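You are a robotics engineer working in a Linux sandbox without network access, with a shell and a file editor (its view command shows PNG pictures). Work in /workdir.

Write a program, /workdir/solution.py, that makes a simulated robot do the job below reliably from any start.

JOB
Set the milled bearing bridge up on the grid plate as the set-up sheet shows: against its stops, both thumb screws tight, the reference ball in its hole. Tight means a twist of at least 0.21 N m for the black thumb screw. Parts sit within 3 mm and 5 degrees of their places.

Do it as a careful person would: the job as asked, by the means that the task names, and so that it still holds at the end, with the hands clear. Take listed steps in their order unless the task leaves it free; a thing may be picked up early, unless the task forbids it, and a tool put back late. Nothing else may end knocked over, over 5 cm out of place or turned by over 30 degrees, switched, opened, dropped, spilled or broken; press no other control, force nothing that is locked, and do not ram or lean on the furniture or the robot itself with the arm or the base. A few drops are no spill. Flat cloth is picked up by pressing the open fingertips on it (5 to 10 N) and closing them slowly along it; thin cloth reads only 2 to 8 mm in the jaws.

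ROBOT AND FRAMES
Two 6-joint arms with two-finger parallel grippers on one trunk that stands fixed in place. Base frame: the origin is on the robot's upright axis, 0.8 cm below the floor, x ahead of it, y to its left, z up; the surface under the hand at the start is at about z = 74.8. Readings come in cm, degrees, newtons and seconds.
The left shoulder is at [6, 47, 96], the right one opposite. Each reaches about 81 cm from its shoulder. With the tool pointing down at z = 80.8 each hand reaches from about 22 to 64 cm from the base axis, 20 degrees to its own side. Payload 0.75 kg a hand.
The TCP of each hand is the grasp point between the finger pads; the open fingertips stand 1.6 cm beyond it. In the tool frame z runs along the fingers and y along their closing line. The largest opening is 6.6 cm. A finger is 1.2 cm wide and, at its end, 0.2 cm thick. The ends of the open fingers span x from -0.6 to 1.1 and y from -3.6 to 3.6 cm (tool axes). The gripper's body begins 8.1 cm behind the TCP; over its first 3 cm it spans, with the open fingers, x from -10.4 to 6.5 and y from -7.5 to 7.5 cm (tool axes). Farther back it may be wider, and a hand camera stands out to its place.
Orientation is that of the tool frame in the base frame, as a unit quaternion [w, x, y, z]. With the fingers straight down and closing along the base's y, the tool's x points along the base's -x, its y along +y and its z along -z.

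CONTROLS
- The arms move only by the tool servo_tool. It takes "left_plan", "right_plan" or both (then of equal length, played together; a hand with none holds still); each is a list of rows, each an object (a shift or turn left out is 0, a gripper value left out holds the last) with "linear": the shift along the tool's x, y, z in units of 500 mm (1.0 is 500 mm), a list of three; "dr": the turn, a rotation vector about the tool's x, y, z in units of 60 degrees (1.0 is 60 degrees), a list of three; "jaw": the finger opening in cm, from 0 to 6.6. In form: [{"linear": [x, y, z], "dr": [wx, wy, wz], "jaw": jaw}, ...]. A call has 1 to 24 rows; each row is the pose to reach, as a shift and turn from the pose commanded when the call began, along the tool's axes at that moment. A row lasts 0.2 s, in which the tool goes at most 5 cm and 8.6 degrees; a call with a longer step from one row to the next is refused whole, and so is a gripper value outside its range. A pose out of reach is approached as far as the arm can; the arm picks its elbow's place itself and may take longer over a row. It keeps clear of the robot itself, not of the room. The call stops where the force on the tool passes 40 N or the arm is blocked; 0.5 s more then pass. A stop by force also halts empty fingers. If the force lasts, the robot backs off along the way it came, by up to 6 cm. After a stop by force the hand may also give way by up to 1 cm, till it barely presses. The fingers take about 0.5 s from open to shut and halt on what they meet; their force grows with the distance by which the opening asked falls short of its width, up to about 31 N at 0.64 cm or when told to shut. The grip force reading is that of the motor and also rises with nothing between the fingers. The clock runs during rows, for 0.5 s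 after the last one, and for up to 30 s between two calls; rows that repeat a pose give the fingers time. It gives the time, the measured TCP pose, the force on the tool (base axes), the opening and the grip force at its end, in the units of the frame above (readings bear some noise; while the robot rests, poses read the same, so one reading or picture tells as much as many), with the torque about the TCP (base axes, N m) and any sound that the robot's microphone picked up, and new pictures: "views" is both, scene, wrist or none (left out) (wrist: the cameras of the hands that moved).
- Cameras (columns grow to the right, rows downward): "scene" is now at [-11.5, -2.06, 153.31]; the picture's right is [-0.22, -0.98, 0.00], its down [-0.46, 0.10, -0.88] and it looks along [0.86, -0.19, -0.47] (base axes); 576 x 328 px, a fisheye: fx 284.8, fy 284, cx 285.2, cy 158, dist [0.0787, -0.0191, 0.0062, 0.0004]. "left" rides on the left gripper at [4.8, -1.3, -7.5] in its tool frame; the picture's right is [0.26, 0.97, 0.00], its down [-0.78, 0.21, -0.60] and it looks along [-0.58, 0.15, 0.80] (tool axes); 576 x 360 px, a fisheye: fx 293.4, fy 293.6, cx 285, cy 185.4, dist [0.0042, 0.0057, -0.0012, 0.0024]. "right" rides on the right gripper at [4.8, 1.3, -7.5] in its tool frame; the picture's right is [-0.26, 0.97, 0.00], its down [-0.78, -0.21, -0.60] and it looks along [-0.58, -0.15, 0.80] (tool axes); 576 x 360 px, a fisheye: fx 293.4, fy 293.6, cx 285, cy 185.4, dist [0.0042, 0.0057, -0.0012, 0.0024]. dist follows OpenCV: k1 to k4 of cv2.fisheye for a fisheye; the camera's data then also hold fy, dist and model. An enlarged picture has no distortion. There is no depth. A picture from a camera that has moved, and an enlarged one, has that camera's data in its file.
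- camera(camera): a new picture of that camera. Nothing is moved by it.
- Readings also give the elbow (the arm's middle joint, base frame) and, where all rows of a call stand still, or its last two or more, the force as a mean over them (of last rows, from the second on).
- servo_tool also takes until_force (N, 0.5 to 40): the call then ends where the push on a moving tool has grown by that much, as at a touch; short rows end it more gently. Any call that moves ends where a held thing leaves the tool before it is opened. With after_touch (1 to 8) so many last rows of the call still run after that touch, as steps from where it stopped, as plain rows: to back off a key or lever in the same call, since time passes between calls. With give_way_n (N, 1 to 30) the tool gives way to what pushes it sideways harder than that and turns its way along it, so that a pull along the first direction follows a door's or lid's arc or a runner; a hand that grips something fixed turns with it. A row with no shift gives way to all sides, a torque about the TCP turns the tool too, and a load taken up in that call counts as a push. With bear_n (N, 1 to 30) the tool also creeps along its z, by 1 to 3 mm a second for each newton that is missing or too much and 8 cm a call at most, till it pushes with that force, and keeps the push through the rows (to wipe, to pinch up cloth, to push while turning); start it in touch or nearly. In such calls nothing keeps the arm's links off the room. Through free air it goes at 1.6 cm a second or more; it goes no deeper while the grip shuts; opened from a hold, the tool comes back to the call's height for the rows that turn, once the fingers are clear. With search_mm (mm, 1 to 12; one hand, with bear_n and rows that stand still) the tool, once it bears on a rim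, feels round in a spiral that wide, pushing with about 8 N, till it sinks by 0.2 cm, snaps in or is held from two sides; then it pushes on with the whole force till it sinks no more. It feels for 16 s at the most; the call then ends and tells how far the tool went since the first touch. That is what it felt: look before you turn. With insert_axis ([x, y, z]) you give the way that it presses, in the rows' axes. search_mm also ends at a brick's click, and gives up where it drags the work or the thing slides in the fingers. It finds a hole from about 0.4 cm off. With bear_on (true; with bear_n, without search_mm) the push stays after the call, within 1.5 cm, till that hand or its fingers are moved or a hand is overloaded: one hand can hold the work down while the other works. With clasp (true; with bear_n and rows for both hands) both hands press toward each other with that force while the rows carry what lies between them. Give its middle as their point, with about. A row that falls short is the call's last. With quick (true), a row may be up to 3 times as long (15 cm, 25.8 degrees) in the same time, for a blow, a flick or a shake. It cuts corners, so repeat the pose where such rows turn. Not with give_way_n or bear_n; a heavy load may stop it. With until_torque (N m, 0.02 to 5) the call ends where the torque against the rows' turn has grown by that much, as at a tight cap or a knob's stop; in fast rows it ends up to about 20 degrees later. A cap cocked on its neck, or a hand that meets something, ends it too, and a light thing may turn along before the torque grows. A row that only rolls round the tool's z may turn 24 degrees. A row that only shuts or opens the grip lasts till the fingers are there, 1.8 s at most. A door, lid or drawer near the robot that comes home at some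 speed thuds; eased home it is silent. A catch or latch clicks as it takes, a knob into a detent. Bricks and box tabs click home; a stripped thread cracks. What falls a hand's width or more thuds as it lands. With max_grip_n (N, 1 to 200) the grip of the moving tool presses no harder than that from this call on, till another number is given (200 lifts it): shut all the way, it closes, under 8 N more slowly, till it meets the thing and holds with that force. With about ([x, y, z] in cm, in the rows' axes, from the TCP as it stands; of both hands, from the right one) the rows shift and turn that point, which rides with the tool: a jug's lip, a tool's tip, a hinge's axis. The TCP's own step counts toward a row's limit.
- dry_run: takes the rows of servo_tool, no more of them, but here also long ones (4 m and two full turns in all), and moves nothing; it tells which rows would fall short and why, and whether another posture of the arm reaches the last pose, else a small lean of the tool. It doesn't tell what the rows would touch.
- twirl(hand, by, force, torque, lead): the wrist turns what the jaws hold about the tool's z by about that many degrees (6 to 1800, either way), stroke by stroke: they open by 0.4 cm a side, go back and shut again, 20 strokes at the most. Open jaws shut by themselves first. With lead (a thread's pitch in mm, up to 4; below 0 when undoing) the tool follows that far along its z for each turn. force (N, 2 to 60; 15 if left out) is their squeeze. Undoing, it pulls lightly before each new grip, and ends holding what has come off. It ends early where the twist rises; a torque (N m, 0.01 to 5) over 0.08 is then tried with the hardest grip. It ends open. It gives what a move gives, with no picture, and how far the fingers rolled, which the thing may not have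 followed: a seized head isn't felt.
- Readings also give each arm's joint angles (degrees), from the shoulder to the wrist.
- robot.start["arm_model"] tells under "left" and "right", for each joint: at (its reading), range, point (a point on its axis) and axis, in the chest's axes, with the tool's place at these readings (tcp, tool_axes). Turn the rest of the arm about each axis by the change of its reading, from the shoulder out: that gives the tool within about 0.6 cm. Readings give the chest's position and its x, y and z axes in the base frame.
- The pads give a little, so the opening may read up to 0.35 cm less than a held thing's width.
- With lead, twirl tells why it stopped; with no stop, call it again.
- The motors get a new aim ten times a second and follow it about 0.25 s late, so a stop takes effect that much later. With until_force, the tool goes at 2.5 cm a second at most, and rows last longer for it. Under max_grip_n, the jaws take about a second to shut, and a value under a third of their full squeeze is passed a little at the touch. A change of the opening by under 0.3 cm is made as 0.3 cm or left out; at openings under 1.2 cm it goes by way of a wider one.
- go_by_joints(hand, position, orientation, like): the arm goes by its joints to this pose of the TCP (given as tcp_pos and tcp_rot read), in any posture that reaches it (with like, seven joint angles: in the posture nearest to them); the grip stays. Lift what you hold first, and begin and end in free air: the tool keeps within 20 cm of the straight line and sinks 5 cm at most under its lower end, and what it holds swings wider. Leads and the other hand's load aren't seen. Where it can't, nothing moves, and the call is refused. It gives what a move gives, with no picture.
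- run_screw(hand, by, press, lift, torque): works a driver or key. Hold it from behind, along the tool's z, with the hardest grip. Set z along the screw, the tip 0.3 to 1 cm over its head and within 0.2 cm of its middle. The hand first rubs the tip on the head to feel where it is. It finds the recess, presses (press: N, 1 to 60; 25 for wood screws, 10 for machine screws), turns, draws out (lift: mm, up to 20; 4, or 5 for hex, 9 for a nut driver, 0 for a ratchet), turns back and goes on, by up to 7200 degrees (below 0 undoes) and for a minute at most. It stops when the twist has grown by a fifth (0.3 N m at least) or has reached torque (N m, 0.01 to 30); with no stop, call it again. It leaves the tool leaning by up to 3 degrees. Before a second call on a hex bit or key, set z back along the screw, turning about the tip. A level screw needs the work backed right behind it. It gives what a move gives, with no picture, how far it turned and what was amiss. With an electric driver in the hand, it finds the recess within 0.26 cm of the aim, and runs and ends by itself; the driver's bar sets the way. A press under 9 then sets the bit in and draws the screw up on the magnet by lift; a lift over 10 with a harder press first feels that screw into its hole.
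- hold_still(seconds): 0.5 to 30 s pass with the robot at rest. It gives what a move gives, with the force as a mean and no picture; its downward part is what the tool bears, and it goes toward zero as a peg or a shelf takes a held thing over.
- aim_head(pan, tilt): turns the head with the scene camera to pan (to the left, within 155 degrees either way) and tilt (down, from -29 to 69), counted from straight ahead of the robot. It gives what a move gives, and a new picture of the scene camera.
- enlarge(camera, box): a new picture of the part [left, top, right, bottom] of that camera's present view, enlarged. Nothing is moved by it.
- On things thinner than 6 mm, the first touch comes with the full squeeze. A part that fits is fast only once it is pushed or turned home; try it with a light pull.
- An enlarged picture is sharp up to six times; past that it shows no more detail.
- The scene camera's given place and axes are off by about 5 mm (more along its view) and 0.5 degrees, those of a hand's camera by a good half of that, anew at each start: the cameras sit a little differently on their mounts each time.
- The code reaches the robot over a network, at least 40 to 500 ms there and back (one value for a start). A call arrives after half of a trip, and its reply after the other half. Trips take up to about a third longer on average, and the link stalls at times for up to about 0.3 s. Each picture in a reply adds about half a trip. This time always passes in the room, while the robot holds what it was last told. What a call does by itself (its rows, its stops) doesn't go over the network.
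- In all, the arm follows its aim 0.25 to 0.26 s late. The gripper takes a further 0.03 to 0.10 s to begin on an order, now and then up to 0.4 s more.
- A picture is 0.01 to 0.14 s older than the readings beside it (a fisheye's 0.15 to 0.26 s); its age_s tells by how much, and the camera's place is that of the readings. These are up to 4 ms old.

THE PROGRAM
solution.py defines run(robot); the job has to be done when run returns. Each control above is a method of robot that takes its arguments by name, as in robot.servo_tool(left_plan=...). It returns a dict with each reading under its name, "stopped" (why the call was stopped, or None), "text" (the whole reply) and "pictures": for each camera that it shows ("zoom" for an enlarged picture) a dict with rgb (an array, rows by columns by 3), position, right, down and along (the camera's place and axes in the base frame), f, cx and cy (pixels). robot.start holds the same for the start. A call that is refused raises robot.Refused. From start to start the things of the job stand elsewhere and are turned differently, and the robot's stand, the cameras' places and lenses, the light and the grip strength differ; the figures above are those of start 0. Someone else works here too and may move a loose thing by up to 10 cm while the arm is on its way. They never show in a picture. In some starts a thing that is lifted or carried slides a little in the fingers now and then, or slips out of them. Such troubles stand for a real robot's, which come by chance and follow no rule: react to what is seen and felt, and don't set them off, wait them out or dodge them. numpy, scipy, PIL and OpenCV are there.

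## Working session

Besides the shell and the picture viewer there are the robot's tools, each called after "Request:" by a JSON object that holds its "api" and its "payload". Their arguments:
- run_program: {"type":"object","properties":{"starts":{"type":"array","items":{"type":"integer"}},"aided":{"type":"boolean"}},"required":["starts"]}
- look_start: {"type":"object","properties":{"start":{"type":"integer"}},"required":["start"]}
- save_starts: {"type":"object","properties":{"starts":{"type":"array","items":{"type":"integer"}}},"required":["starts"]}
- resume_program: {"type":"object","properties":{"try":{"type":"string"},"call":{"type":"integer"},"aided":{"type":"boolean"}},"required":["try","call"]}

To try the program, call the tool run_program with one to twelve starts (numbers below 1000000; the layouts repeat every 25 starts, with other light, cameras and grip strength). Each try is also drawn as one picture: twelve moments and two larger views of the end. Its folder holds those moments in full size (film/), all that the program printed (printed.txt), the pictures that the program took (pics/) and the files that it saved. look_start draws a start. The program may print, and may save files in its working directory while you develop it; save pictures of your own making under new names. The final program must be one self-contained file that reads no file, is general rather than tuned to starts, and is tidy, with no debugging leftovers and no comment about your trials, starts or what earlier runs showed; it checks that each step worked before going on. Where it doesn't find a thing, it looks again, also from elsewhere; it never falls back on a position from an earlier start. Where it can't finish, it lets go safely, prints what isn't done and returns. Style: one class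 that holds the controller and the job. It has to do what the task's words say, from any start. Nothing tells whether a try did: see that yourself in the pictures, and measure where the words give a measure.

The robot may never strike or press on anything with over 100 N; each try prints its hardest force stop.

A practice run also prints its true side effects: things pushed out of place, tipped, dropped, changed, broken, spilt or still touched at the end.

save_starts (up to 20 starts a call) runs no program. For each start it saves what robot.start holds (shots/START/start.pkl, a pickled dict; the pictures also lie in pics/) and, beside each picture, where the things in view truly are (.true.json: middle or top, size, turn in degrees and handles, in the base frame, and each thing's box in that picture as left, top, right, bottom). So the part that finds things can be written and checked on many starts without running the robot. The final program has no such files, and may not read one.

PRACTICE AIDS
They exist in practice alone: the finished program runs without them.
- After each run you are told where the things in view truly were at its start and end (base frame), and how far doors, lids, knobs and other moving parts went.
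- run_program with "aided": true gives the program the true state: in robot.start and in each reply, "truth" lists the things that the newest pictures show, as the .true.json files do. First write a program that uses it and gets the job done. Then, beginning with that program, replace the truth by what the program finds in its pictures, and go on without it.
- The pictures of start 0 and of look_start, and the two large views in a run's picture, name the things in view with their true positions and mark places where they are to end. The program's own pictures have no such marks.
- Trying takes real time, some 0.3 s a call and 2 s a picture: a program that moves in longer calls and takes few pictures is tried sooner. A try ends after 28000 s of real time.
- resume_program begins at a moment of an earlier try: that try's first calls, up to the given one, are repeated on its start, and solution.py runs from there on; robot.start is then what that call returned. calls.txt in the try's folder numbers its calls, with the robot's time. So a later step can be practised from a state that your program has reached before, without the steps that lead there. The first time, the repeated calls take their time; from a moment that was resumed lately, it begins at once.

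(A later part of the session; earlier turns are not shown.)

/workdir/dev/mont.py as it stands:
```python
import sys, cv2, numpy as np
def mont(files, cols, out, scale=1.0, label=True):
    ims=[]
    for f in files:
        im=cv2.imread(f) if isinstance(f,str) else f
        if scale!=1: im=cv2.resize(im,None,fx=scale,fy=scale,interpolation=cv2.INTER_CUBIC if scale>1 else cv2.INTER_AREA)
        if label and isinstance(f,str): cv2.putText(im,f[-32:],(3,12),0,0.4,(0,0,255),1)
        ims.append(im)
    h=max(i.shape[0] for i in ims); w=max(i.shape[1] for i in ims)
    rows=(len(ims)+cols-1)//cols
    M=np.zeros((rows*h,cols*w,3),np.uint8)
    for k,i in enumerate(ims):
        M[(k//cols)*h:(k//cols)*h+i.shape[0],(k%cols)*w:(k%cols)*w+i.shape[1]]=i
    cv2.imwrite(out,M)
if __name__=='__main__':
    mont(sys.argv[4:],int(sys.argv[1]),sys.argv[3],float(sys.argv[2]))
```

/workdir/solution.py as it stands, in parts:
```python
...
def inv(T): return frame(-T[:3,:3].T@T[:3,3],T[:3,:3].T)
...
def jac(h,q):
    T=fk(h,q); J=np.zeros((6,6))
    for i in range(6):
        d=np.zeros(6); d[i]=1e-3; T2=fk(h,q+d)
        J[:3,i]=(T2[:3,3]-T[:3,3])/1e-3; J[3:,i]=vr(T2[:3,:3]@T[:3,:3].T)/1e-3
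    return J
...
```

Request:
{"api": "run_program", "payload": {"starts": [5,14,20,11], "aided": true}}

```text
start 5: the program ran to its end; ended at 14 s after 14 calls; force stops 0; side effects: none; picture: runs/009_start5/film.png
truly, at the start (base frame, cm): blue support middle [57.2, -13.1, 76.6], turned -125.0 degrees; red stop pin middle [54.8, -16.6, 77.5], turned -125.0 degrees; blue support middle [52.4, -20.0, 76.6], turned -125.0 degrees; red stop pin middle [61.1, -15.9, 77.5], turned -125.0 degrees; blue support middle [58.7, -19.3, 76.6], turned -125.0 degrees; red stop pin middle [56.3, -22.8, 77.5], turned -125.0 degrees; reference ball middle [53.9, -26.2, 78.5], turned -125.0 degrees; yellow clamp middle [27.0, -62.1, 77.7], turned -125.0 degrees; black thumb screw middle [20.4, -71.4, 78.5], turned -125.0 degrees; black thumb screw middle [24.8, -74.5, 78.5], turned -125.0 degrees; leaflet middle [42.6, -81.5, 87.6], turned -128.0 degrees
truly, at the end (base frame, cm): blue support middle [57.2, -13.1, 76.6], turned -125.0 degrees; red stop pin middle [54.8, -16.6, 77.5], turned -125.0 degrees; blue support middle [52.4, -20.0, 76.6], turned -125.0 degrees; red stop pin middle [61.1, -15.9, 77.5], turned -125.0 degrees; blue support middle [58.7, -19.3, 76.6], turned -125.0 degrees; red stop pin middle [56.3, -22.8, 77.5], turned -125.0 degrees; reference ball middle [53.9, -26.2, 78.5], turned -125.0 degrees; yellow clamp middle [27.0, -62.1, 77.7], turned -125.0 degrees; yellow clamp middle [31.4, -65.3, 77.7], turned -125.0 degrees; black thumb screw middle [24.8, -74.5, 78.5], turned -125.0 degrees
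0 [{'name': 'milled bearing bridge', 'centre': [12.1, -53.7, 75.9], 'size': [13.7, 5.8, 3.2], 'yaw': -132.0, 'tilt': 0, 'foot_top_z': [74.3, 77.5]}]
-45 [{'name': 'milled bearing bridge', 'centre': [12.1, -53.7, 75.9], 'size': [13.7, 5.8, 3.2], 'yaw': -132.0, 'tilt': 0, 'foot_top_z': [74.3, 77.5]}]
-90 [{'name': 'milled bearing bridge', 'centre': [12.1, -53.7, 75.9], 'size': [13.7, 5.8, 3.2], 'yaw': -132.0, 'tilt': 0, 'foot_top_z': [74.3, 77.5]}]
-90 [{'name': 'milled bearing bridge', 'centre': [12.1, -53.7, 75.9], 'size': [13.7, 5.8, 3.2], 'yaw': -132.0, 'tilt': 0, 'foot_top_z': [74.3, 77.5]}]
45 [{'name': 'milled bearing bridge', 'centre': [12.1, -53.7, 75.9], 'size': [13.7, 5.8, 3.2], 'yaw': -132.0, 'tilt': 0, 'foot_top_z': [74.3, 77.5]}]
70 []

start 14: the program ran to its end; ended at 14 s after 14 calls; force stops 0; side effects: none; picture: runs/009_start14/film.png
truly, at the start (base frame, cm): reference ball middle [53.3, -27.4, 78.6], turned -128.0 degrees; yellow clamp middle [24.7, -61.9, 77.7], turned -128.0 degrees; yellow clamp middle [28.9, -65.3, 77.7], turned -128.0 degrees; black thumb screw middle [17.6, -70.8, 78.5], turned -128.0 degrees; black thumb screw middle [21.9, -74.2, 78.5], turned -128.0 degrees; leaflet middle [45.9, -81.6, 87.7], turned -139.0 degrees
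truly, at the end (base frame, cm): blue support middle [57.3, -14.5, 76.7], turned -128.0 degrees; red stop pin middle [54.7, -17.8, 77.6], turned -128.0 degrees; blue support middle [52.1, -21.1, 76.7], turned -128.0 degrees; red stop pin middle [61.1, -17.5, 77.6], turned -128.0 degrees; blue support middle [58.5, -20.8, 76.7], turned -128.0 degrees; red stop pin middle [55.9, -24.1, 77.6], turned -128.0 degrees; reference ball middle [53.3, -27.4, 78.6], turned -128.0 degrees; yellow clamp middle [24.7, -61.9, 77.7], turned -128.0 degrees; yellow clamp middle [28.9, -65.3, 77.7], turned -128.0 degrees
0 []
-45 []
-90 []
-90 []
45 []
70 []

start 20: the program ran to its end; ended at 14 s after 14 calls; force stops 0; side effects: none; picture: runs/009_start20/film.png
truly, at the start (base frame, cm): red stop pin middle [51.8, -31.2, 77.7], turned -137.0 degrees; reference ball middle [48.7, -34.1, 78.7], turned -137.0 degrees; yellow clamp middle [15.2, -63.9, 77.8], turned -137.0 degrees; yellow clamp middle [18.9, -67.8, 77.8], turned -137.0 degrees; black thumb screw middle [6.9, -71.6, 78.6], turned -137.0 degrees; black thumb screw middle [10.6, -75.6, 78.6], turned -137.0 degrees; leaflet middle [31.3, -85.2, 87.7], turned -124.0 degrees
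truly, at the end (base frame, cm): blue support middle [54.7, -22.0, 76.7], turned -137.0 degrees; red stop pin middle [51.6, -24.8, 77.7], turned -137.0 degrees; blue support middle [48.5, -27.7, 76.7], turned -137.0 degrees; red stop pin middle [58.0, -25.5, 77.7], turned -137.0 degrees; blue support middle [54.9, -28.3, 76.7], turned -137.0 degrees; red stop pin middle [51.8, -31.2, 77.7], turned -137.0 degrees; reference ball middle [48.7, -34.1, 78.7], turned -137.0 degrees; yellow clamp middle [18.9, -67.8, 77.8], turned -137.0 degrees; black thumb screw middle [6.9, -71.6, 78.6], turned -137.0 degrees; black thumb screw middle [10.6, -75.6, 78.6], turned -137.0 degrees
0 []
-45 []
-90 []
-90 []
45 []
70 []

start 11: the program ran to its end; ended at 13 s after 14 calls; force stops 0; side effects: none; picture: runs/009_start11/film.png
truly, at the start (base frame, cm): blue support middle [54.6, -48.9, 76.5], turned -134.0 degrees; red stop pin middle [51.7, -51.9, 77.5], turned -134.0 degrees; reference ball middle [49.2, -61.3, 78.5], turned -134.0 degrees; milled bearing bridge middle [8.4, -73.2, 75.9], turned -158.0 degrees; yellow clamp middle [17.1, -92.5, 77.6], turned -134.0 degrees; yellow clamp middle [20.9, -96.3, 77.6], turned -134.0 degrees; black thumb screw middle [9.1, -100.7, 78.4], turned -134.0 degrees; black thumb screw middle [13.0, -104.4, 78.4], turned -134.0 degrees; leaflet middle [40.2, -112.2, 87.5], turned -137.0 degrees
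truly, at the end (base frame, cm): blue support middle [54.6, -48.9, 76.5], turned -134.0 degrees; red stop pin middle [51.7, -51.9, 77.5], turned -134.0 degrees; blue support middle [48.7, -54.9, 76.5], turned -134.0 degrees; red stop pin middle [58.0, -52.3, 77.5], turned -134.0 degrees; blue support middle [55.1, -55.3, 76.5], turned -134.0 degrees; red stop pin middle [52.2, -58.3, 77.5], turned -134.0 degrees; reference ball middle [49.2, -61.3, 78.5], turned -134.0 degrees; milled bearing bridge middle [8.4, -73.2, 75.9], turned -158.0 degrees; yellow clamp middle [17.1, -92.5, 77.6], turned -134.0 degrees; yellow clamp middle [20.9, -96.3, 77.6], turned -134.0 degrees; black thumb screw middle [9.1, -100.7, 78.4], turned -134.0 degrees; black thumb screw middle [13.0, -104.4, 78.4], turned -134.0 degrees
0 [{'name': 'milled bearing bridge', 'centre': [8.4, -73.2, 75.9], 'size': [13.7, 5.8, 3.2], 'yaw': -158.0, 'tilt': 0, 'foot_top_z': [74.2, 77.5]}]
-45 [{'name': 'milled bearing bridge', 'centre': [8.4, -73.2, 75.9], 'size': [13.7, 5.8, 3.2], 'yaw': -158.0, 'tilt': 0, 'foot_top_z': [74.2, 77.5]}]
-90 [{'name': 'milled bearing bridge', 'centre': [8.4, -73.2, 75.9], 'size': [13.7, 5.8, 3.2], 'yaw': -158.0, 'tilt': 0, 'foot_top_z': [74.2, 77.5]}]
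-90 [{'name': 'milled bearing bridge', 'centre': [8.4, -73.2, 75.9], 'size': [13.7, 5.8, 3.2], 'yaw': -158.0, 'tilt': 0, 'foot_top_z': [74.2, 77.5]}]
45 [{'name': 'milled bearing bridge', 'centre': [8.4, -73.2, 75.9], 'size': [13.7, 5.8, 3.2], 'yaw': -158.0, 'tilt': 0, 'foot_top_z': [74.2, 77.5]}]
70 [{'name': 'milled bearing bridge', 'centre': [8.4, -73.2, 75.9], 'size': [13.7, 5.8, 3.2], 'yaw': -158.0, 'tilt': 0, 'foot_top_z': [74.2, 77.5]}]
```

```bash
cd /workdir && python3 dev/mont.py 2 1.3 /tmp/m1.png runs/009_start{5,14,20,11}/pics/*zoom.png; python3 dev/mont.py 3 1 /tmp/m2.png runs/009_start20/pics/*right.png runs/009_start20/film/05*
```

```text
(no output)
```

View /tmp/m1.png

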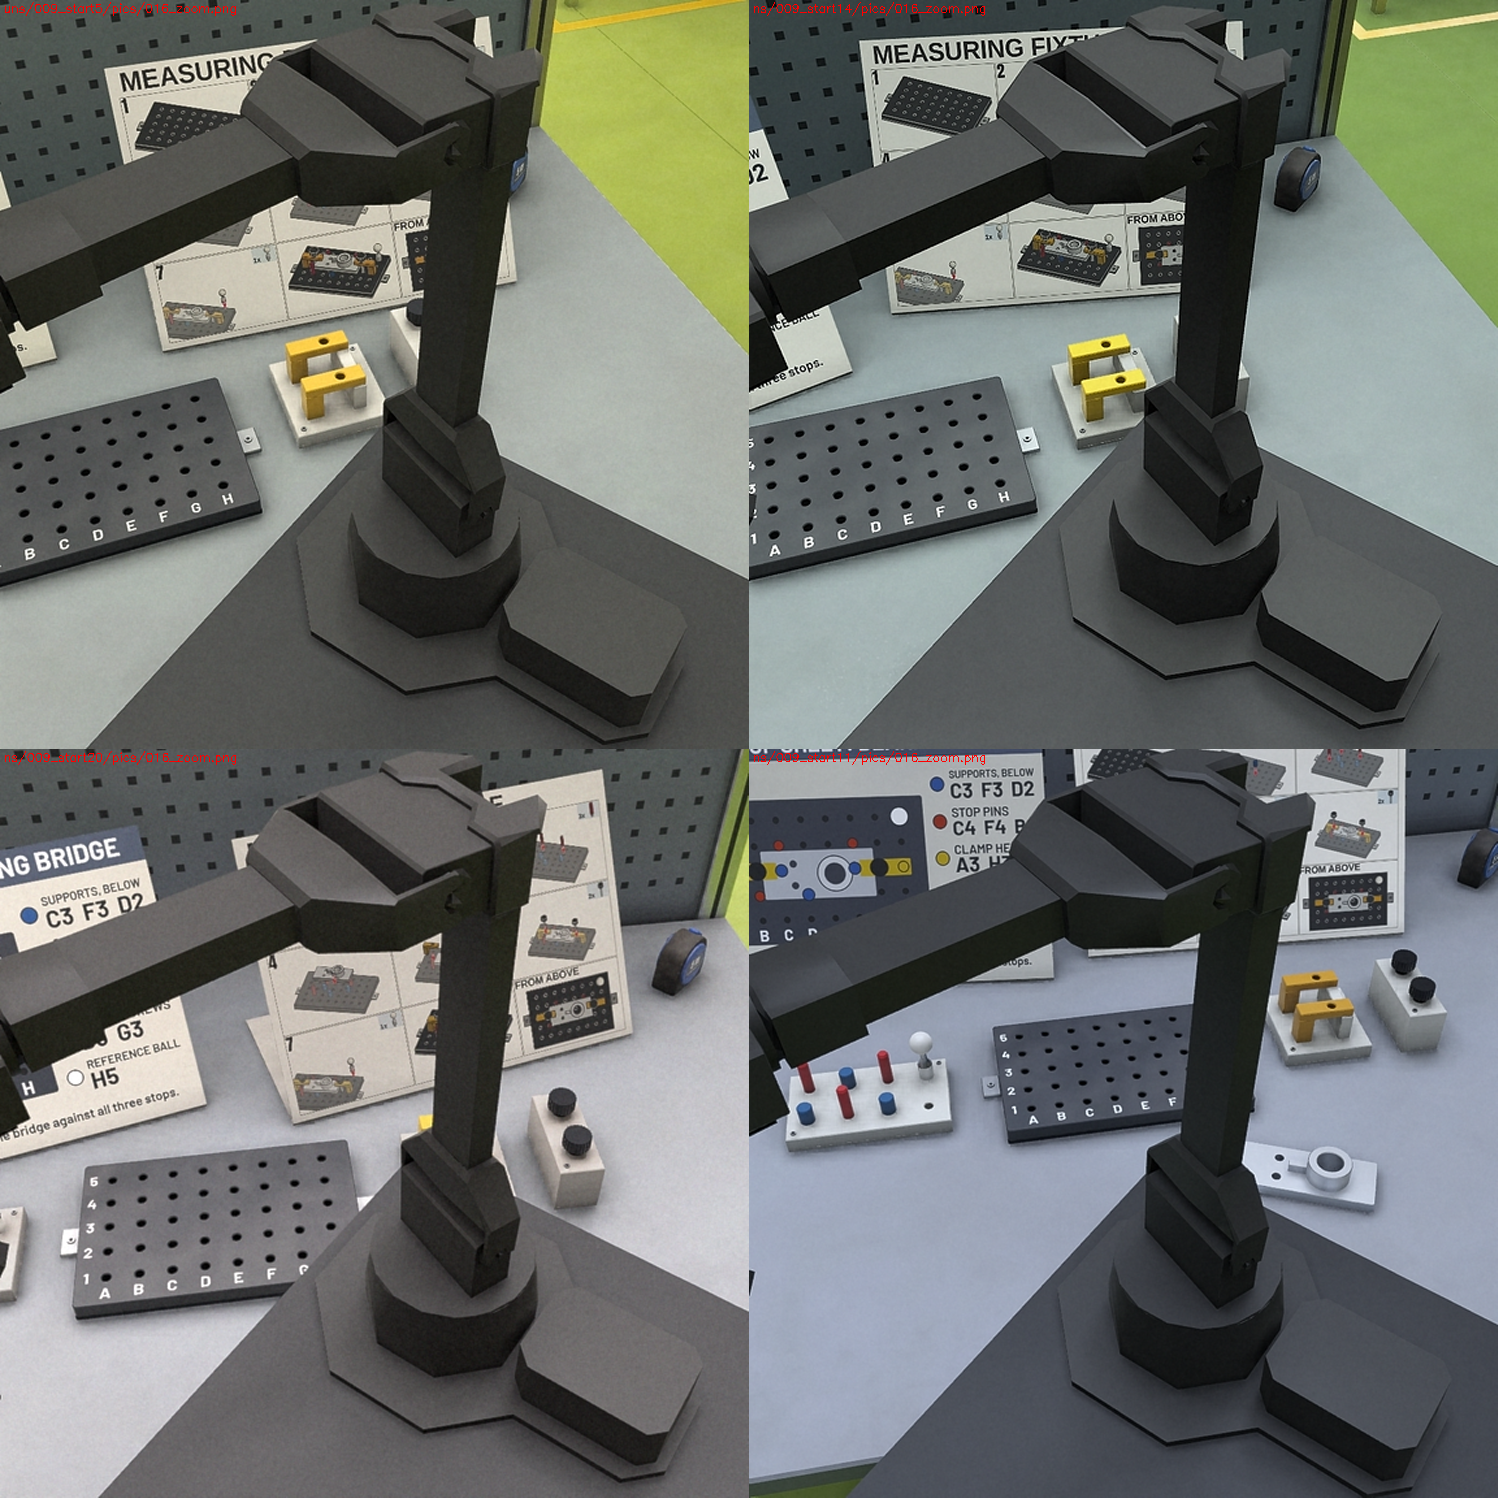

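View /tmp/m2.png

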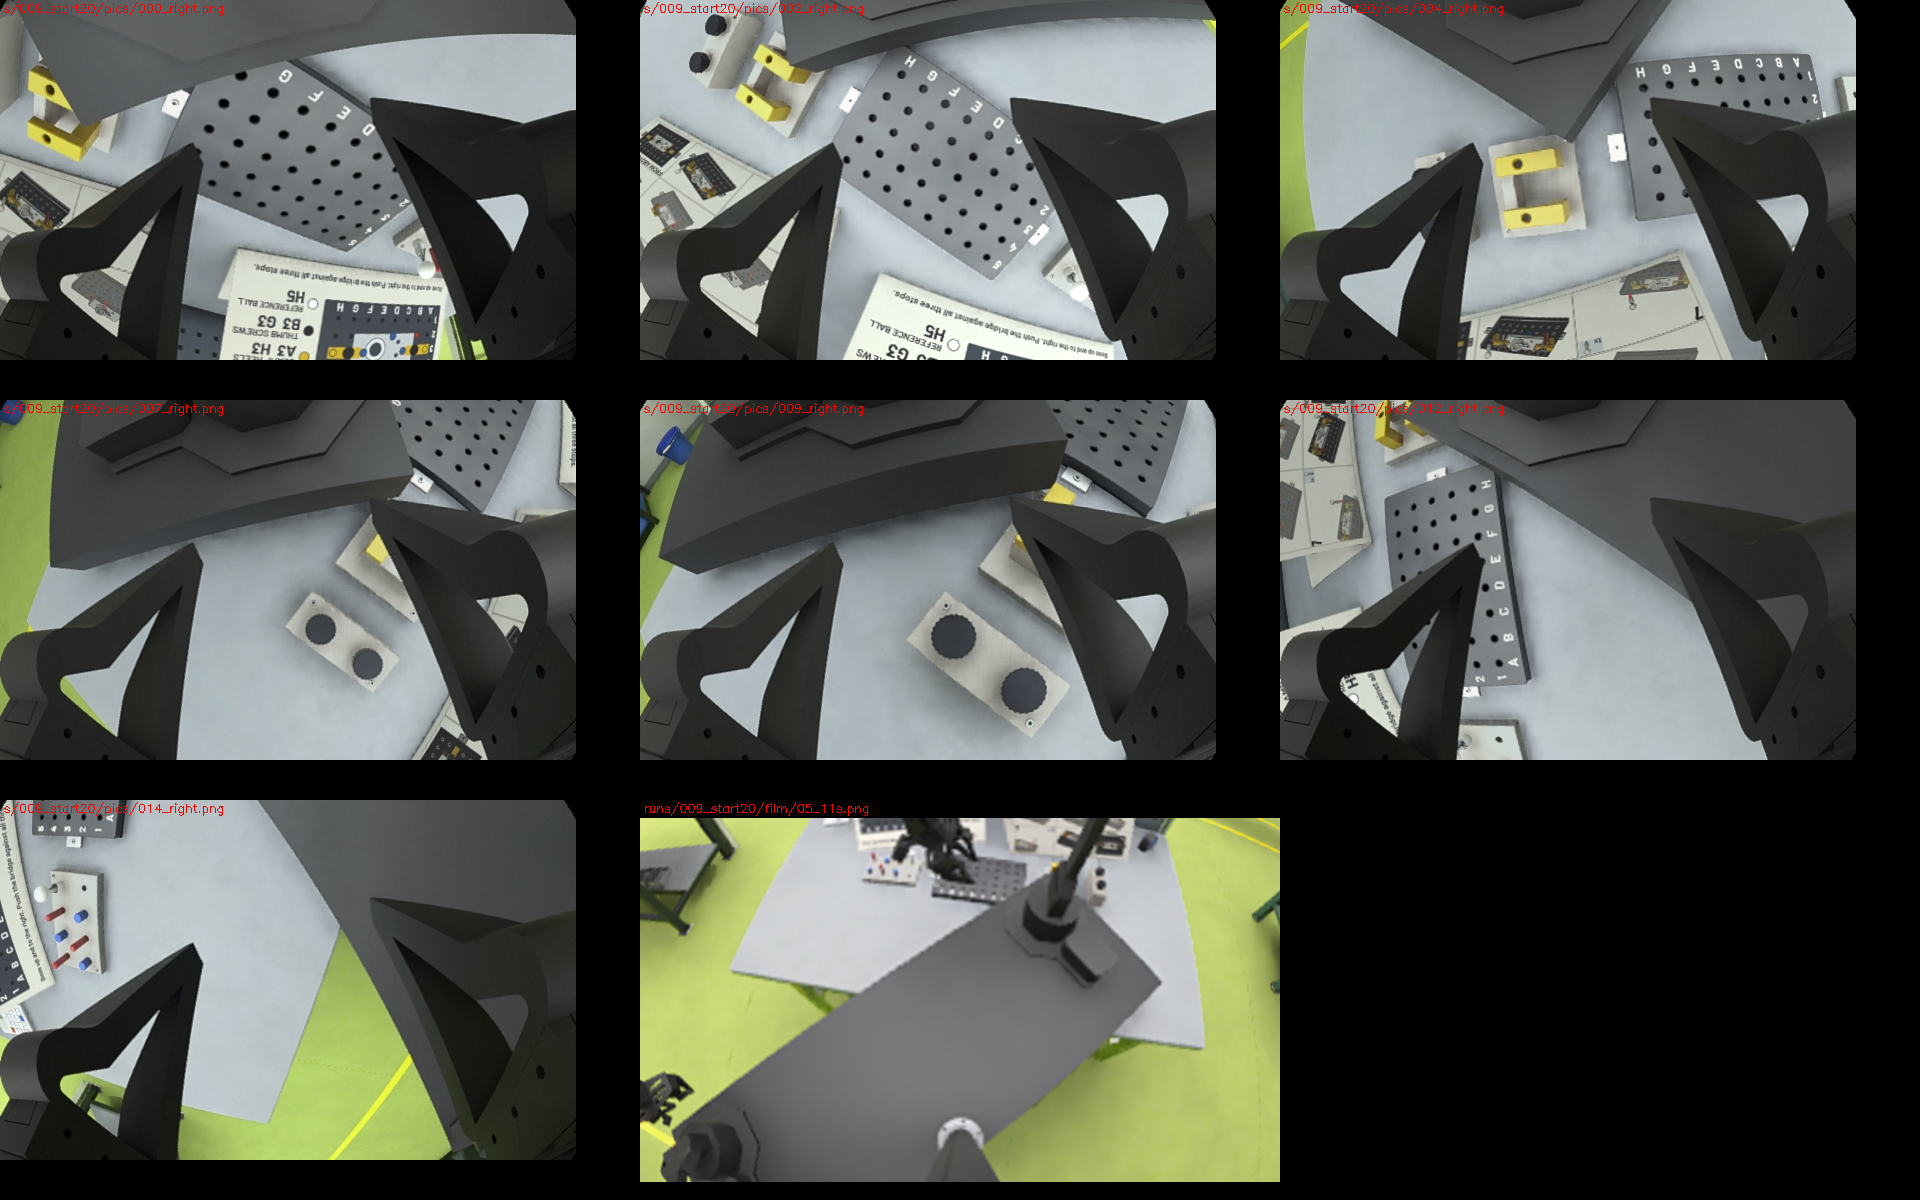

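```bash
mkdir -p /workdir/dev/src && cd /workdir/dev/src && cat > 00_head.py <<'E'
"""Sets the bearing bridge up on the grid plate, as the set-up sheet shows.

Lengths are in cm and angles in degrees. Poses are 4 x 4 matrices in the plate's frame: origin in the
middle of the hole grid on the plate's top, x from column A to H, y from row 1 to 5, z up.
"""
from itertools import product
from types import SimpleNamespace as Record

import cv2
import numpy as np
from scipy.optimize import least_squares
from scipy.spatial import ConvexHull
from scipy.spatial.transform import Rotation

E
cat > 10_geom.py <<'E'

# ---------------------------------------------------------------- poses

def rot(axis, angle):
    """Rotation matrix about x, y or z; an array of angles gives an array of matrices."""
    angle = np.radians(angle)
    k = "xyz".index(axis)
    i, j = (k + 1) % 3, (k + 2) % 3
    R = np.zeros(np.shape(angle) + (3, 3))
    R[..., k, k] = 1
    R[..., i, i] = R[..., j, j] = np.cos(angle)
    R[..., j, i] = np.sin(angle)
    R[..., i, j] = -R[..., j, i]
    return R


def frame(place=(0, 0, 0), R=np.eye(3)):
    T = np.zeros(np.broadcast_shapes(np.shape(place)[:-1], R.shape[:-2]) + (4, 4))
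    T[..., :3, :3], T[..., :3, 3], T[..., 3, 3] = R, place, 1
    return T


def inverse(T):
    return np.linalg.inv(T)


def at(T, points):
    return np.asarray(points, float) @ T[:3, :3].T + T[:3, 3]


def turn_vector(R):
    return Rotation.from_matrix(R).as_rotvec(degrees=True)


def nudge(six):
    """The pose that shifts by the first three numbers and turns by the last three."""
    return frame(six[:3], Rotation.from_rotvec(np.array(six[3:], float), degrees=True).as_matrix())


def length(v):
    return np.linalg.norm(v, axis=-1)


def unit(v):
    return v / (length(v)[..., None] + 1e-12)


def wrap(angle):
    return (angle + 180) % 360 - 180


def bearing(v):
    return np.degrees(np.arctan2(v[..., 1], v[..., 0]))


def lean(T):
    return np.degrees(np.arccos(np.clip(T[2, 2], -1, 1)))


def raised(T, height):
    return frame([0, 0, height]) @ T


def pointing(heading, tilt):
    """Tool orientation: fingers tilted from straight down toward the heading, closing line level."""
    return rot("z", heading) @ rot("y", -np.asarray(tilt)) @ np.diag([-1.0, 1, -1])


def between(A, B, step=2.0, turn=5.0):
    """Poses on the straight way from A (left out) to B."""
    shift, swing = B[:3, 3] - A[:3, 3], turn_vector(B[:3, :3] @ A[:3, :3].T)
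    count = int(max(length(shift) / step, length(swing) / turn)) + 1
    part = np.arange(1, count + 1)[:, None] / count
    return frame(A[:3, 3] + part * shift, Rotation.from_rotvec(part * swing, degrees=True).as_matrix() @ A[:3, :3])


# ---------------------------------------------------------------- the arms

UPPER_ARM = np.array([5.955, 0, 30.0])
FOREARM, HAND = 30.0, 19.974
FLANGE = np.array([[0, 0, 1.0], [0, 1, 0], [-1, 0, 0]])
LOWEST_AIM = np.array([-173, -100, 17, -173, -103, -173])
HIGHEST_AIM = np.array([173, 69.3, 176, 173, 124, 173])
GIVE = np.array([0.6, 0.3, 0.3, 2.0, 1.0, 2.0])          # degrees that a joint yields per N m


def forward(q):
    """Tool pose, counted from the shoulder, at the joint angles q."""
    R = rot("z", q[..., 0]) @ rot("y", q[..., 1])
    place = R @ UPPER_ARM
    R = R @ rot("y", q[..., 2] - 90)
    place = place + R[..., 0] * FOREARM
    R = R @ rot("x", q[..., 3]) @ rot("y", q[..., 4]) @ rot("x", q[..., 5])
    return frame(place + R[..., 0] * HAND, R @ FLANGE)


def backward(T):
    """Joint angles (elbow up, wrist bent down) for a tool pose; NaN where it is out of reach."""
    wrist = T[..., :3, 3] - T[..., :3, 2] * HAND
    upper, span = length(UPPER_ARM), length(wrist)
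    crank = np.degrees(np.arctan2(UPPER_ARM[0], UPPER_ARM[2]))
    with np.errstate(invalid="ignore"):
        rise = np.arcsin(wrist[..., 2] / span) + np.arccos((upper**2 + span**2 - FOREARM**2) / (2 * upper * span))
        bend = np.arccos((upper**2 + FOREARM**2 - span**2) / (2 * upper * FOREARM))
    waist, shoulder, elbow = bearing(wrist), 90 - crank - np.degrees(rise), 180 + crank - np.degrees(bend)
    M = rot("y", 90 - shoulder - elbow) @ rot("z", -waist) @ T[..., :3, :3] @ FLANGE.T
    wrist = [np.arctan2(M[..., 1, 0], -M[..., 2, 0]), np.arccos(np.clip(M[..., 0, 0], -1, 1)),
             np.arctan2(M[..., 0, 1], M[..., 0, 2])]
    return np.stack([waist, shoulder, elbow, *np.degrees(wrist)], -1)


def weight_torques(q):
    """Torque (N m) with which the arm's own weight turns each joint."""
    upper, slope = rot("y", q[..., 1]), rot("y", q[..., 1] + q[..., 2] - 90)
    roll = slope @ rot("x", q[..., 3])
    hand = np.cross(roll @ rot("y", q[..., 4]) @ rot("x", q[..., 5]) @ [10.4, 0, 1.7], [0, 0, -0.0944])
    elbow = 4.19 * slope[..., 0, 0] + hand[..., 1]
    shoulder = (upper @ [1.153, 0, 6.752])[..., 0] + elbow
    none = np.zeros_like(elbow)
    return np.stack([none, shoulder, elbow, (hand * roll[..., 0]).sum(-1), (hand * roll[..., 1]).sum(-1), none], -1)


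def trailing(torques, way):
    """How far each joint comes to rest from its aim, under these torques, after moving that way."""
    sag = np.array([0, 0.135, 0.11, 0.7, 0.25, 0]) * torques
    friction = np.array([0.12, 0.2, 0.17, 0.13, 0.18, 0.12]) + 0.075 * np.abs(torques)
    return sag - way * friction

E
cat > 20_shapes.py <<'E'

# ---------------------------------------------------------------- shapes

def solid(points, colour=None):
    """Convex solid: its planes, and its edges with the normals of the two faces that meet there."""
    points = np.asarray(points, float)
    hull = ConvexHull(points)
    ends, faces = [], []
    for face, neighbours in enumerate(hull.neighbors):
        for k, other in enumerate(neighbours):
            normals = hull.equations[[face, other], :3]
            if face < other and normals[0] @ normals[1] < 0.9999:
                ends.append(points[np.delete(hull.simplices[face], k)])
                faces.append(normals)
    middle = (points.min(0) + points.max(0)) / 2
    return Record(planes=np.unique(hull.equations.round(5), axis=0), ends=np.array(ends), faces=np.array(faces),
                  corners=points[hull.vertices], middle=middle, radius=length(points - middle).max(), colour=colour)


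def box(xs, ys, zs, colour=None):
    return solid(list(product(xs, ys, zs)), colour)


def circle(radius, x, y, z, count=32):
    return rot("z", np.arange(count) * 360 / count) @ [radius * 1.002, 0, 0] + [x, y, z]


def turned(profile, colour=None, x=0, y=0):
    """Solid of revolution about an upright axis, from pairs of radius and height."""
    return solid(np.concatenate([circle(radius, x, y, z) for radius, z in profile]), colour)


def shape(*solids, rings=()):
    """A thing's solids, and the rims (radius, x, y, z) of the holes in its top."""
    return Record(solids=solids, rings=rings)


def finger(side, gap):
    outline = [(-0.22, 1.6, 0, 0.15), (0.78, 1.6, 0, 0.15), (-2.3, -3.6, 0.52, 2.5), (1.75, -3.6, 0.52, 2.5),
               (-2.95, -5.2, 0.68, 2.75), (2.04, -5.2, 0.68, 2.75)]
    blade = [(x, side * (gap / 2 + y), z) for x, z, *faces in outline for y in faces]
    root = box((-2.95, 2.75), (side * (gap / 2 + 0.6), side * (gap / 2 + 2.8)), (-7.0, -4.0))
    return solid(blade), root


SPIGOT = turned([(0.28, -1.05), (0.39, -0.93), (0.39, 0)])
SHAPES = {
    "support": shape(turned([(0.8, 0), (0.8, 1.92), (0.72, 2.0)], "blue"), SPIGOT),
    "pin": shape(turned([(0.6, 0), (0.6, 3.8), (0.45, 4.0)], "red"), SPIGOT),
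    "ball": shape(turned([(1.25 * np.sin(a), 4.7 - 1.25 * np.cos(a)) for a in np.linspace(0.1, 3.04, 16)]),
                  turned([(0.8, 0), (0.8, 1.5), (0.3, 2.6)]), turned([(0.3, 2.6), (0.3, 3.6)]), SPIGOT),
    "clamp": shape(box((-0.9, 5.4), (-1, 1), (3.2, 4.2), "yellow"), box((-0.9, 0.9), (-1, 1), (0, 3.2), "yellow"),
                   SPIGOT, rings=[(0.5, 3, 0, 4.2)]),
    "screw": shape(turned([(1.4, 0.5), (1.4, 1.9)], "black"), turned([(0.8, 0), (0.8, 0.5)], "black"),
                   turned([(0.3, -5.0), (0.39, -4.9), (0.39, 0)])),
    "bridge": shape(box((-6.85, 6.85), (-2.9, 2.9), (0, 1.2)), turned([(2.1, 1.2), (2.1, 3.2)], x=2.2),
                    box((-1.6, 0.3), (-0.4, 0.4), (1.2, 2.1)),
                    rings=[(1.3, 2.2, 0, 3.2), (0.45, -2.9, 1.25, 1.2), (0.45, -2.9, -1.25, 1.2)]),
    "plate": shape(box((-13.3, 13.3), (-8.8, 8.3), (-2, 0))),
}
HOLES = {f"{letter}{row + 1}": np.array([3 * (column - 3.5), 3 * (row - 2), 0])
         for column, letter in enumerate("ABCDEFGH") for row in range(5)}
GRID = np.array(list(HOLES.values()))
BORE, CHAMFER = 0.41, 0.1


def body(kind, pose):
    return Record(kind=kind, shape=SHAPES[kind], pose=pose)


def distance_to(bodies, points, far=3.0):
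    """Distance of each point from the nearest body (below 0 inside), cut off at far."""
    flat = points.reshape(-1, 3)
    nearest = np.full(len(flat), far)
    for thing in bodies:
        local = at(inverse(thing.pose), flat)
        for piece in thing.shape.solids:
            near = np.flatnonzero(length(local - piece.middle) < piece.radius + far)
            outside = (local[near] @ piece.planes[:, :3].T + piece.planes[:, 3]).max(1)
            nearest[near] = np.minimum(nearest[near], outside)
    return nearest.reshape(points.shape[:-1])


def hidden_by(bodies, eye, points, margin):
    """Which points the bodies, grown by the margin, hide from the eye."""
    hidden = np.zeros(len(points), bool)
    for thing in bodies:
        back = inverse(thing.pose)
        start, ends = at(back, eye), at(back, points)
        for piece in thing.shape.solids:
            height = piece.planes[:, :3] @ start + piece.planes[:, 3] - margin
            slope = (ends - start) @ piece.planes[:, :3].T
            cut = -height / np.where(np.abs(slope) < 1e-9, 1e-9, slope)
            enter, leave = np.where(slope < 0, cut, 0).max(1), np.where(slope >= 0, cut, 1).min(1)
            hidden |= enter < np.minimum(leave, 1 - 3 * max(margin, 0) / length(ends - start))
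    return hidden


def outline(thing, eye, spacing):
    """Points on the thing's edges that face the eye, in its own frame.

    With each come the edge's direction, the way out of the silhouette (zero on inner edges) and its colour.
    """
    eye = at(inverse(thing.pose), eye)
    edges = []
    for piece in thing.shape.solids:
        facing = np.einsum("efk,ek->ef", piece.faces, eye - piece.ends[:, 0]) > 0
        rim = facing[:, 0] != facing[:, 1]
        crease = facing.all(1) & ((piece.faces[:, 0] * piece.faces[:, 1]).sum(1) < 0.5)
        keep = rim | crease
        edges.append((piece.ends[keep], (piece.faces.sum(1) * rim[:, None])[keep], piece.colour))
    for radius, x, y, z in thing.shape.rings:
        if eye[2] > z + 1:
            ring = circle(radius, x, y, z)
            edges.append((np.stack([ring, np.roll(ring, 1, 0)], 1), np.zeros_like(ring), None))
    points, along, out, colours = [], [], [], []
    for ends, outward, colour in edges:
        spans = ends[:, 1] - ends[:, 0]
        total = np.cumsum(length(spans))
        marks = np.arange(spacing / 2, total[-1], spacing) if len(total) else np.zeros(0)
        k = np.searchsorted(total, marks)
        points.append(ends[k, 1] - unit(spans[k]) * (total[k] - marks)[:, None])
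        along.append(unit(spans[k]))
        out.append(outward[k])
        colours += [colour or ""] * len(k)
    return np.concatenate(points), np.concatenate(along), np.concatenate(out), np.array(colours)

E
cat > 30_vision.py <<'E'

# ---------------------------------------------------------------- pictures

def picture(data):
    """A picture with its lens; `given` is the camera's pose in the base frame as the robot tells it."""
    U, _, V = np.linalg.svd(np.array([data["right"], data["down"], data["along"]]).T)
    return Record(rgb=np.asarray(data["rgb"], np.float32), given=frame(data["position"], U @ V), pose=None,
                  focal=np.array([data["f"], data.get("fy", data["f"])]),
                  centre=np.array([data["cx"], data["cy"]]) - PIXEL_ZERO,
                  fisheye=np.array(data["dist"]) if data.get("model") == "fisheye" else None, screens=[])


PIXEL_ZERO = 0.0


def swell(shot, angle):
    return 1 + sum(k * angle ** (2 * n + 2) for n, k in enumerate(shot.fisheye))


def pixels(shot, points, pose=None):
    P = at(inverse(shot.pose if pose is None else pose), points)
    if shot.fisheye is None:
        return shot.centre + shot.focal * P[..., :2] / np.maximum(P[..., 2:], 1e-3)
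    angle = np.arctan2(length(P[..., :2]), P[..., 2])
    return shot.centre + shot.focal * unit(P[..., :2]) * (angle * swell(shot, angle))[..., None]


def rays(shot, spots):
    flat = (np.asarray(spots, float) - shot.centre) / shot.focal
    if shot.fisheye is None:
        angle = np.arctan(length(flat))
    else:
        angle = length(flat)
        for _ in range(8):
            angle = length(flat) / swell(shot, angle)
    return np.concatenate([unit(flat) * np.sin(angle)[..., None], np.cos(angle)[..., None]], -1) @ shot.pose[:3, :3].T


def on_level(shot, spots, height):
    """Where the rays through these pixels meet the level plane at that height."""
    way, eye = rays(shot, spots), shot.pose[:3, 3]
    return eye + way * (height - eye[2]) / way[..., 2:]


def inside(shot, spots, border=0):
    return ((spots >= border) & (spots <= np.array(shot.rgb.shape[1::-1]) - 1 - border)).all(-1)


def sample(image, spots):
    spots = spots.astype(np.float32)
    return cv2.remap(image, spots[..., 0], spots[..., 1], cv2.INTER_LINEAR, borderMode=cv2.BORDER_REPLICATE)


def dark_spots(shot):
    """Middles and areas of the small patches that are much darker than all round them."""
    grey = cv2.GaussianBlur(shot.rgb.mean(2), (0, 0), 0.7)
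    ground = cv2.morphologyEx(cv2.morphologyEx(grey, cv2.MORPH_OPEN, np.ones((7, 7))), cv2.MORPH_CLOSE, np.ones((45, 45)))
    depth = np.clip((0.62 - grey / (ground + 1)) / 0.3, 0, 1)
    count, labels, stats, _ = cv2.connectedComponentsWithStats((depth > 0).astype(np.uint8))
    rows, columns = np.indices(grey.shape)
    area, across, down = (np.bincount(labels.ravel(), (depth * w).ravel(), count) for w in (1, columns, rows))
    whole = inside(shot, stats[:, :2], 1) & inside(shot, stats[:, :2] + stats[:, 2:4] - 1, 1)
    keep = whole & (area > 4) & (area < 3000)
    return np.c_[across, down][keep] / area[keep, None], area[keep]


def grid_view(shot, pose):
    """For a camera at this pose: the point that each hole's dark part centres on, and its area in pixels."""
    away = GRID - pose[:3, 3]
    steep = np.maximum(-away[:, 2], 1e-3) / length(away[:, :2])
    level = unit(away * [1, 1, 0])
    near, far = np.minimum(CHAMFER / steep, CHAMFER), CHAMFER / steep
    points = GRID - level * ((near + far) / 2)[:, None]
    spots = pixels(shot, points, pose)
    a = pixels(shot, points + level * np.maximum(BORE + (near - far) / 2, 0)[:, None], pose) - spots
    b = pixels(shot, points + np.cross(level, [0, 0, BORE]), pose) - spots
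    area = np.pi * np.abs(a[:, 0] * b[:, 1] - a[:, 1] * b[:, 0])
    return points, spots, np.where((steep > 0.27) & inside(shot, spots, 3), area, 0)


def match_grid(shot, spots, areas, pose, tolerances):
    """Refines a camera pose on the plate's holes. Gives the pose, how sure it is, and the holes matched."""
    if len(spots) < 4:
        return None
    for tolerance in tolerances:
        points, expected, area = grid_view(shot, pose)
        apart = length(expected[:, None] - spots)
        misfit = np.abs(np.sqrt(areas) - np.sqrt(area)[:, None]) > 1.2 + (0.08 + 0.02 * tolerance) * np.sqrt(areas)
        apart[misfit | (area[:, None] < 8)] = np.inf
        partner = apart.argmin(1)
        used = (apart.min(1) < tolerance) & (apart.argmin(0)[partner] == np.arange(len(GRID)))
        if used.sum() < 4:
            return None
        fit = least_squares(lambda x: np.r_[(pixels(shot, points[used], pose @ nudge(x)) - spots[partner[used]]).ravel(),
                                            0.2 * x], np.zeros(6), loss="soft_l1", f_scale=0.4)
        pose = pose @ nudge(fit.x)
    error = np.sqrt(np.mean(fit.fun[:-6] ** 2))
    return Record(pose=pose, used=used, error=error, spread=inverse(fit.jac.T @ fit.jac) * max(error, 0.25) ** 2)


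def search_grid(shot, pose, pivot, shift, swing):
    """Matches the grid from many guesses round a rough camera pose and gives the match with the most holes."""
    spots, areas = dark_spots(shot)
    random = np.random.default_rng(0)
    best = None
    for k in range(60):
        guess = frame(pivot) @ nudge(random.normal(size=6) * np.r_[shift, swing] * min(k / 8, 1)) @ frame(-pivot) @ pose
        match = match_grid(shot, spots, areas, guess, (16, 9, 5, 2))
        if match and (best is None or match.used.sum() - 4 * match.error > best.used.sum() - 4 * best.error):
            best = match
            if best.used.sum() >= 37:
                break
    return best

E
cat > /workdir/dev/build.sh <<'E'
#!/bin/bash
# usage: build.sh [experiment file]
cd /workdir
cat dev/src/*.py > dev/sol.py
cp dev/sol.py solution.py
if [ -n "$1" ]; then cat dev/harness.py "$1" >> solution.py; fi
python3 -m py_compile solution.py
E
chmod +x /workdir/dev/build.sh; cd /workdir; dev/build.sh; cat > dev/an5.py <<'E'
import sol, pickle, time
from sol import *
np.set_printoptions(suppress=True,linewidth=200,precision=2)
D=pickle.load(open('runs/006_start1/log.pkl','rb'))
Tbp=frame([57.1,-3.4,75.3],rot('z',-83))
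k=0
for e in D['log']:
    for h,p in e['r'].get('pictures',{}).items():
        if h=='scene': continue
        s=picture(p); t=time.time()
        piv=at(inverse(Tbp),e['r'][h+'_tcp_pos']) if h!='zoom' else np.zeros(3)
        m=search_grid(s,inverse(Tbp)@s.given,piv,[.5]*3,[2.5]*3)
        if m: print(h,m.used.sum(),'%.2f'%m.error,(m.pose-inverse(Tbp)@s.given)[:3,3],np.sqrt(np.diag(m.spread)),'%.1f'%(time.time()-t))
        else: print(h,None)
        k+=1
    if k>32: break
E
python3 dev/an5.py
```

```text
zoom 40 0.04 [ 0.05 -0.23 -0.41] [0.1  0.1  0.04 0.05 0.05 0.02] 0.0
zoom None
zoom None
left 37 0.11 [ 0.57 -0.18 -0.41] [0.04 0.05 0.03 0.09 0.08 0.05] 0.1
left 36 0.10 [ 0.54 -0.19 -0.36] [0.03 0.04 0.02 0.08 0.07 0.05] 1.4
left 30 0.10 [ 0.55 -0.22 -0.31] [0.02 0.03 0.02 0.08 0.06 0.06] 1.4
left 30 0.14 [ 0.64 -0.29 -0.2 ] [0.02 0.02 0.01 0.05 0.05 0.04] 1.4
left 24 0.25 [ 0.67 -0.3  -0.23] [0.01 0.01 0.01 0.05 0.05 0.03] 1.4
left 16 0.29 [ 0.68 -0.39 -0.2 ] [0.01 0.01 0.01 0.07 0.05 0.04] 0.9
left 21 0.26 [ 0.75 -0.4  -0.12] [0.01 0.01 0.01 0.06 0.05 0.03] 1.0
left 17 0.24 [ 0.55 -0.38 -0.32] [0.01 0.01 0.01 0.05 0.05 0.04] 1.3
left 20 0.24 [ 0.55 -0.46 -0.26] [0.01 0.01 0.01 0.06 0.04 0.03] 1.2
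left 37 0.09 [ 0.52 -0.18 -0.34] [0.03 0.03 0.02 0.07 0.06 0.04] 0.0
left 19 0.09 [ 0.51 -0.17 -0.38] [0.05 0.06 0.06 0.14 0.12 0.11] 1.5
left 10 0.07 [ 3.49 -0.15 -0.28] [0.12 0.1  0.1  0.24 0.29 0.27] 1.6
left None
right 30 0.08 [ 0.27 -0.04  0.01] [0.05 0.06 0.03 0.12 0.09 0.06] 1.4
right 29 0.12 [ 0.28 -0.05  0.01] [0.04 0.05 0.03 0.11 0.08 0.05] 1.6
right 26 0.09 [ 0.34 -0.02  0.01] [0.03 0.03 0.02 0.08 0.06 0.04] 1.7
right 30 0.13 [0.49 0.11 0.02] [0.02 0.02 0.01 0.07 0.05 0.03] 1.6
right 25 0.20 [0.51 0.1  0.06] [0.01 0.01 0.01 0.07 0.04 0.03] 1.4
right 18 0.23 [0.57 0.2  0.05] [0.01 0.01 0.01 0.05 0.05 0.03] 0.8
right 20 0.17 [0.56 0.14 0.18] [0.01 0.01 0.01 0.06 0.05 0.04] 1.0
right 20 0.28 [ 0.61  0.28 -0.05] [0.01 0.01 0.01 0.06 0.06 0.03] 0.9
right 21 0.15 [0.66 0.27 0.03] [0.01 0.01 0.01 0.06 0.05 0.03] 0.9
right 29 0.10 [ 0.29 -0.03 -0.01] [0.03 0.04 0.03 0.1  0.08 0.05] 1.5
right 13 0.06 [ 0.27 -0.03  0.  ] [0.07 0.08 0.07 0.19 0.17 0.15] 1.6
right 7 0.24 [-2.55  0.13 -0.25] [0.12 0.1  0.06 0.22 0.29 0.15] 1.6
right 9 0.30 [ 0.27 -0.05  0.04] [0.11 0.24 0.12 0.71 0.31 0.22] 1.3
right 24 0.21 [0.58 0.18 0.04] [0.01 0.01 0.01 0.06 0.04 0.03] 1.3
right 25 0.21 [0.56 0.18 0.06] [0.01 0.01 0.01 0.06 0.04 0.03] 1.5
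right 25 0.22 [0.55 0.18 0.05] [0.01 0.01 0.01 0.06 0.04 0.03] 1.5
right 27 0.22 [0.55 0.16 0.06] [0.01 0.01 0.01 0.05 0.04 0.02] 1.7
```

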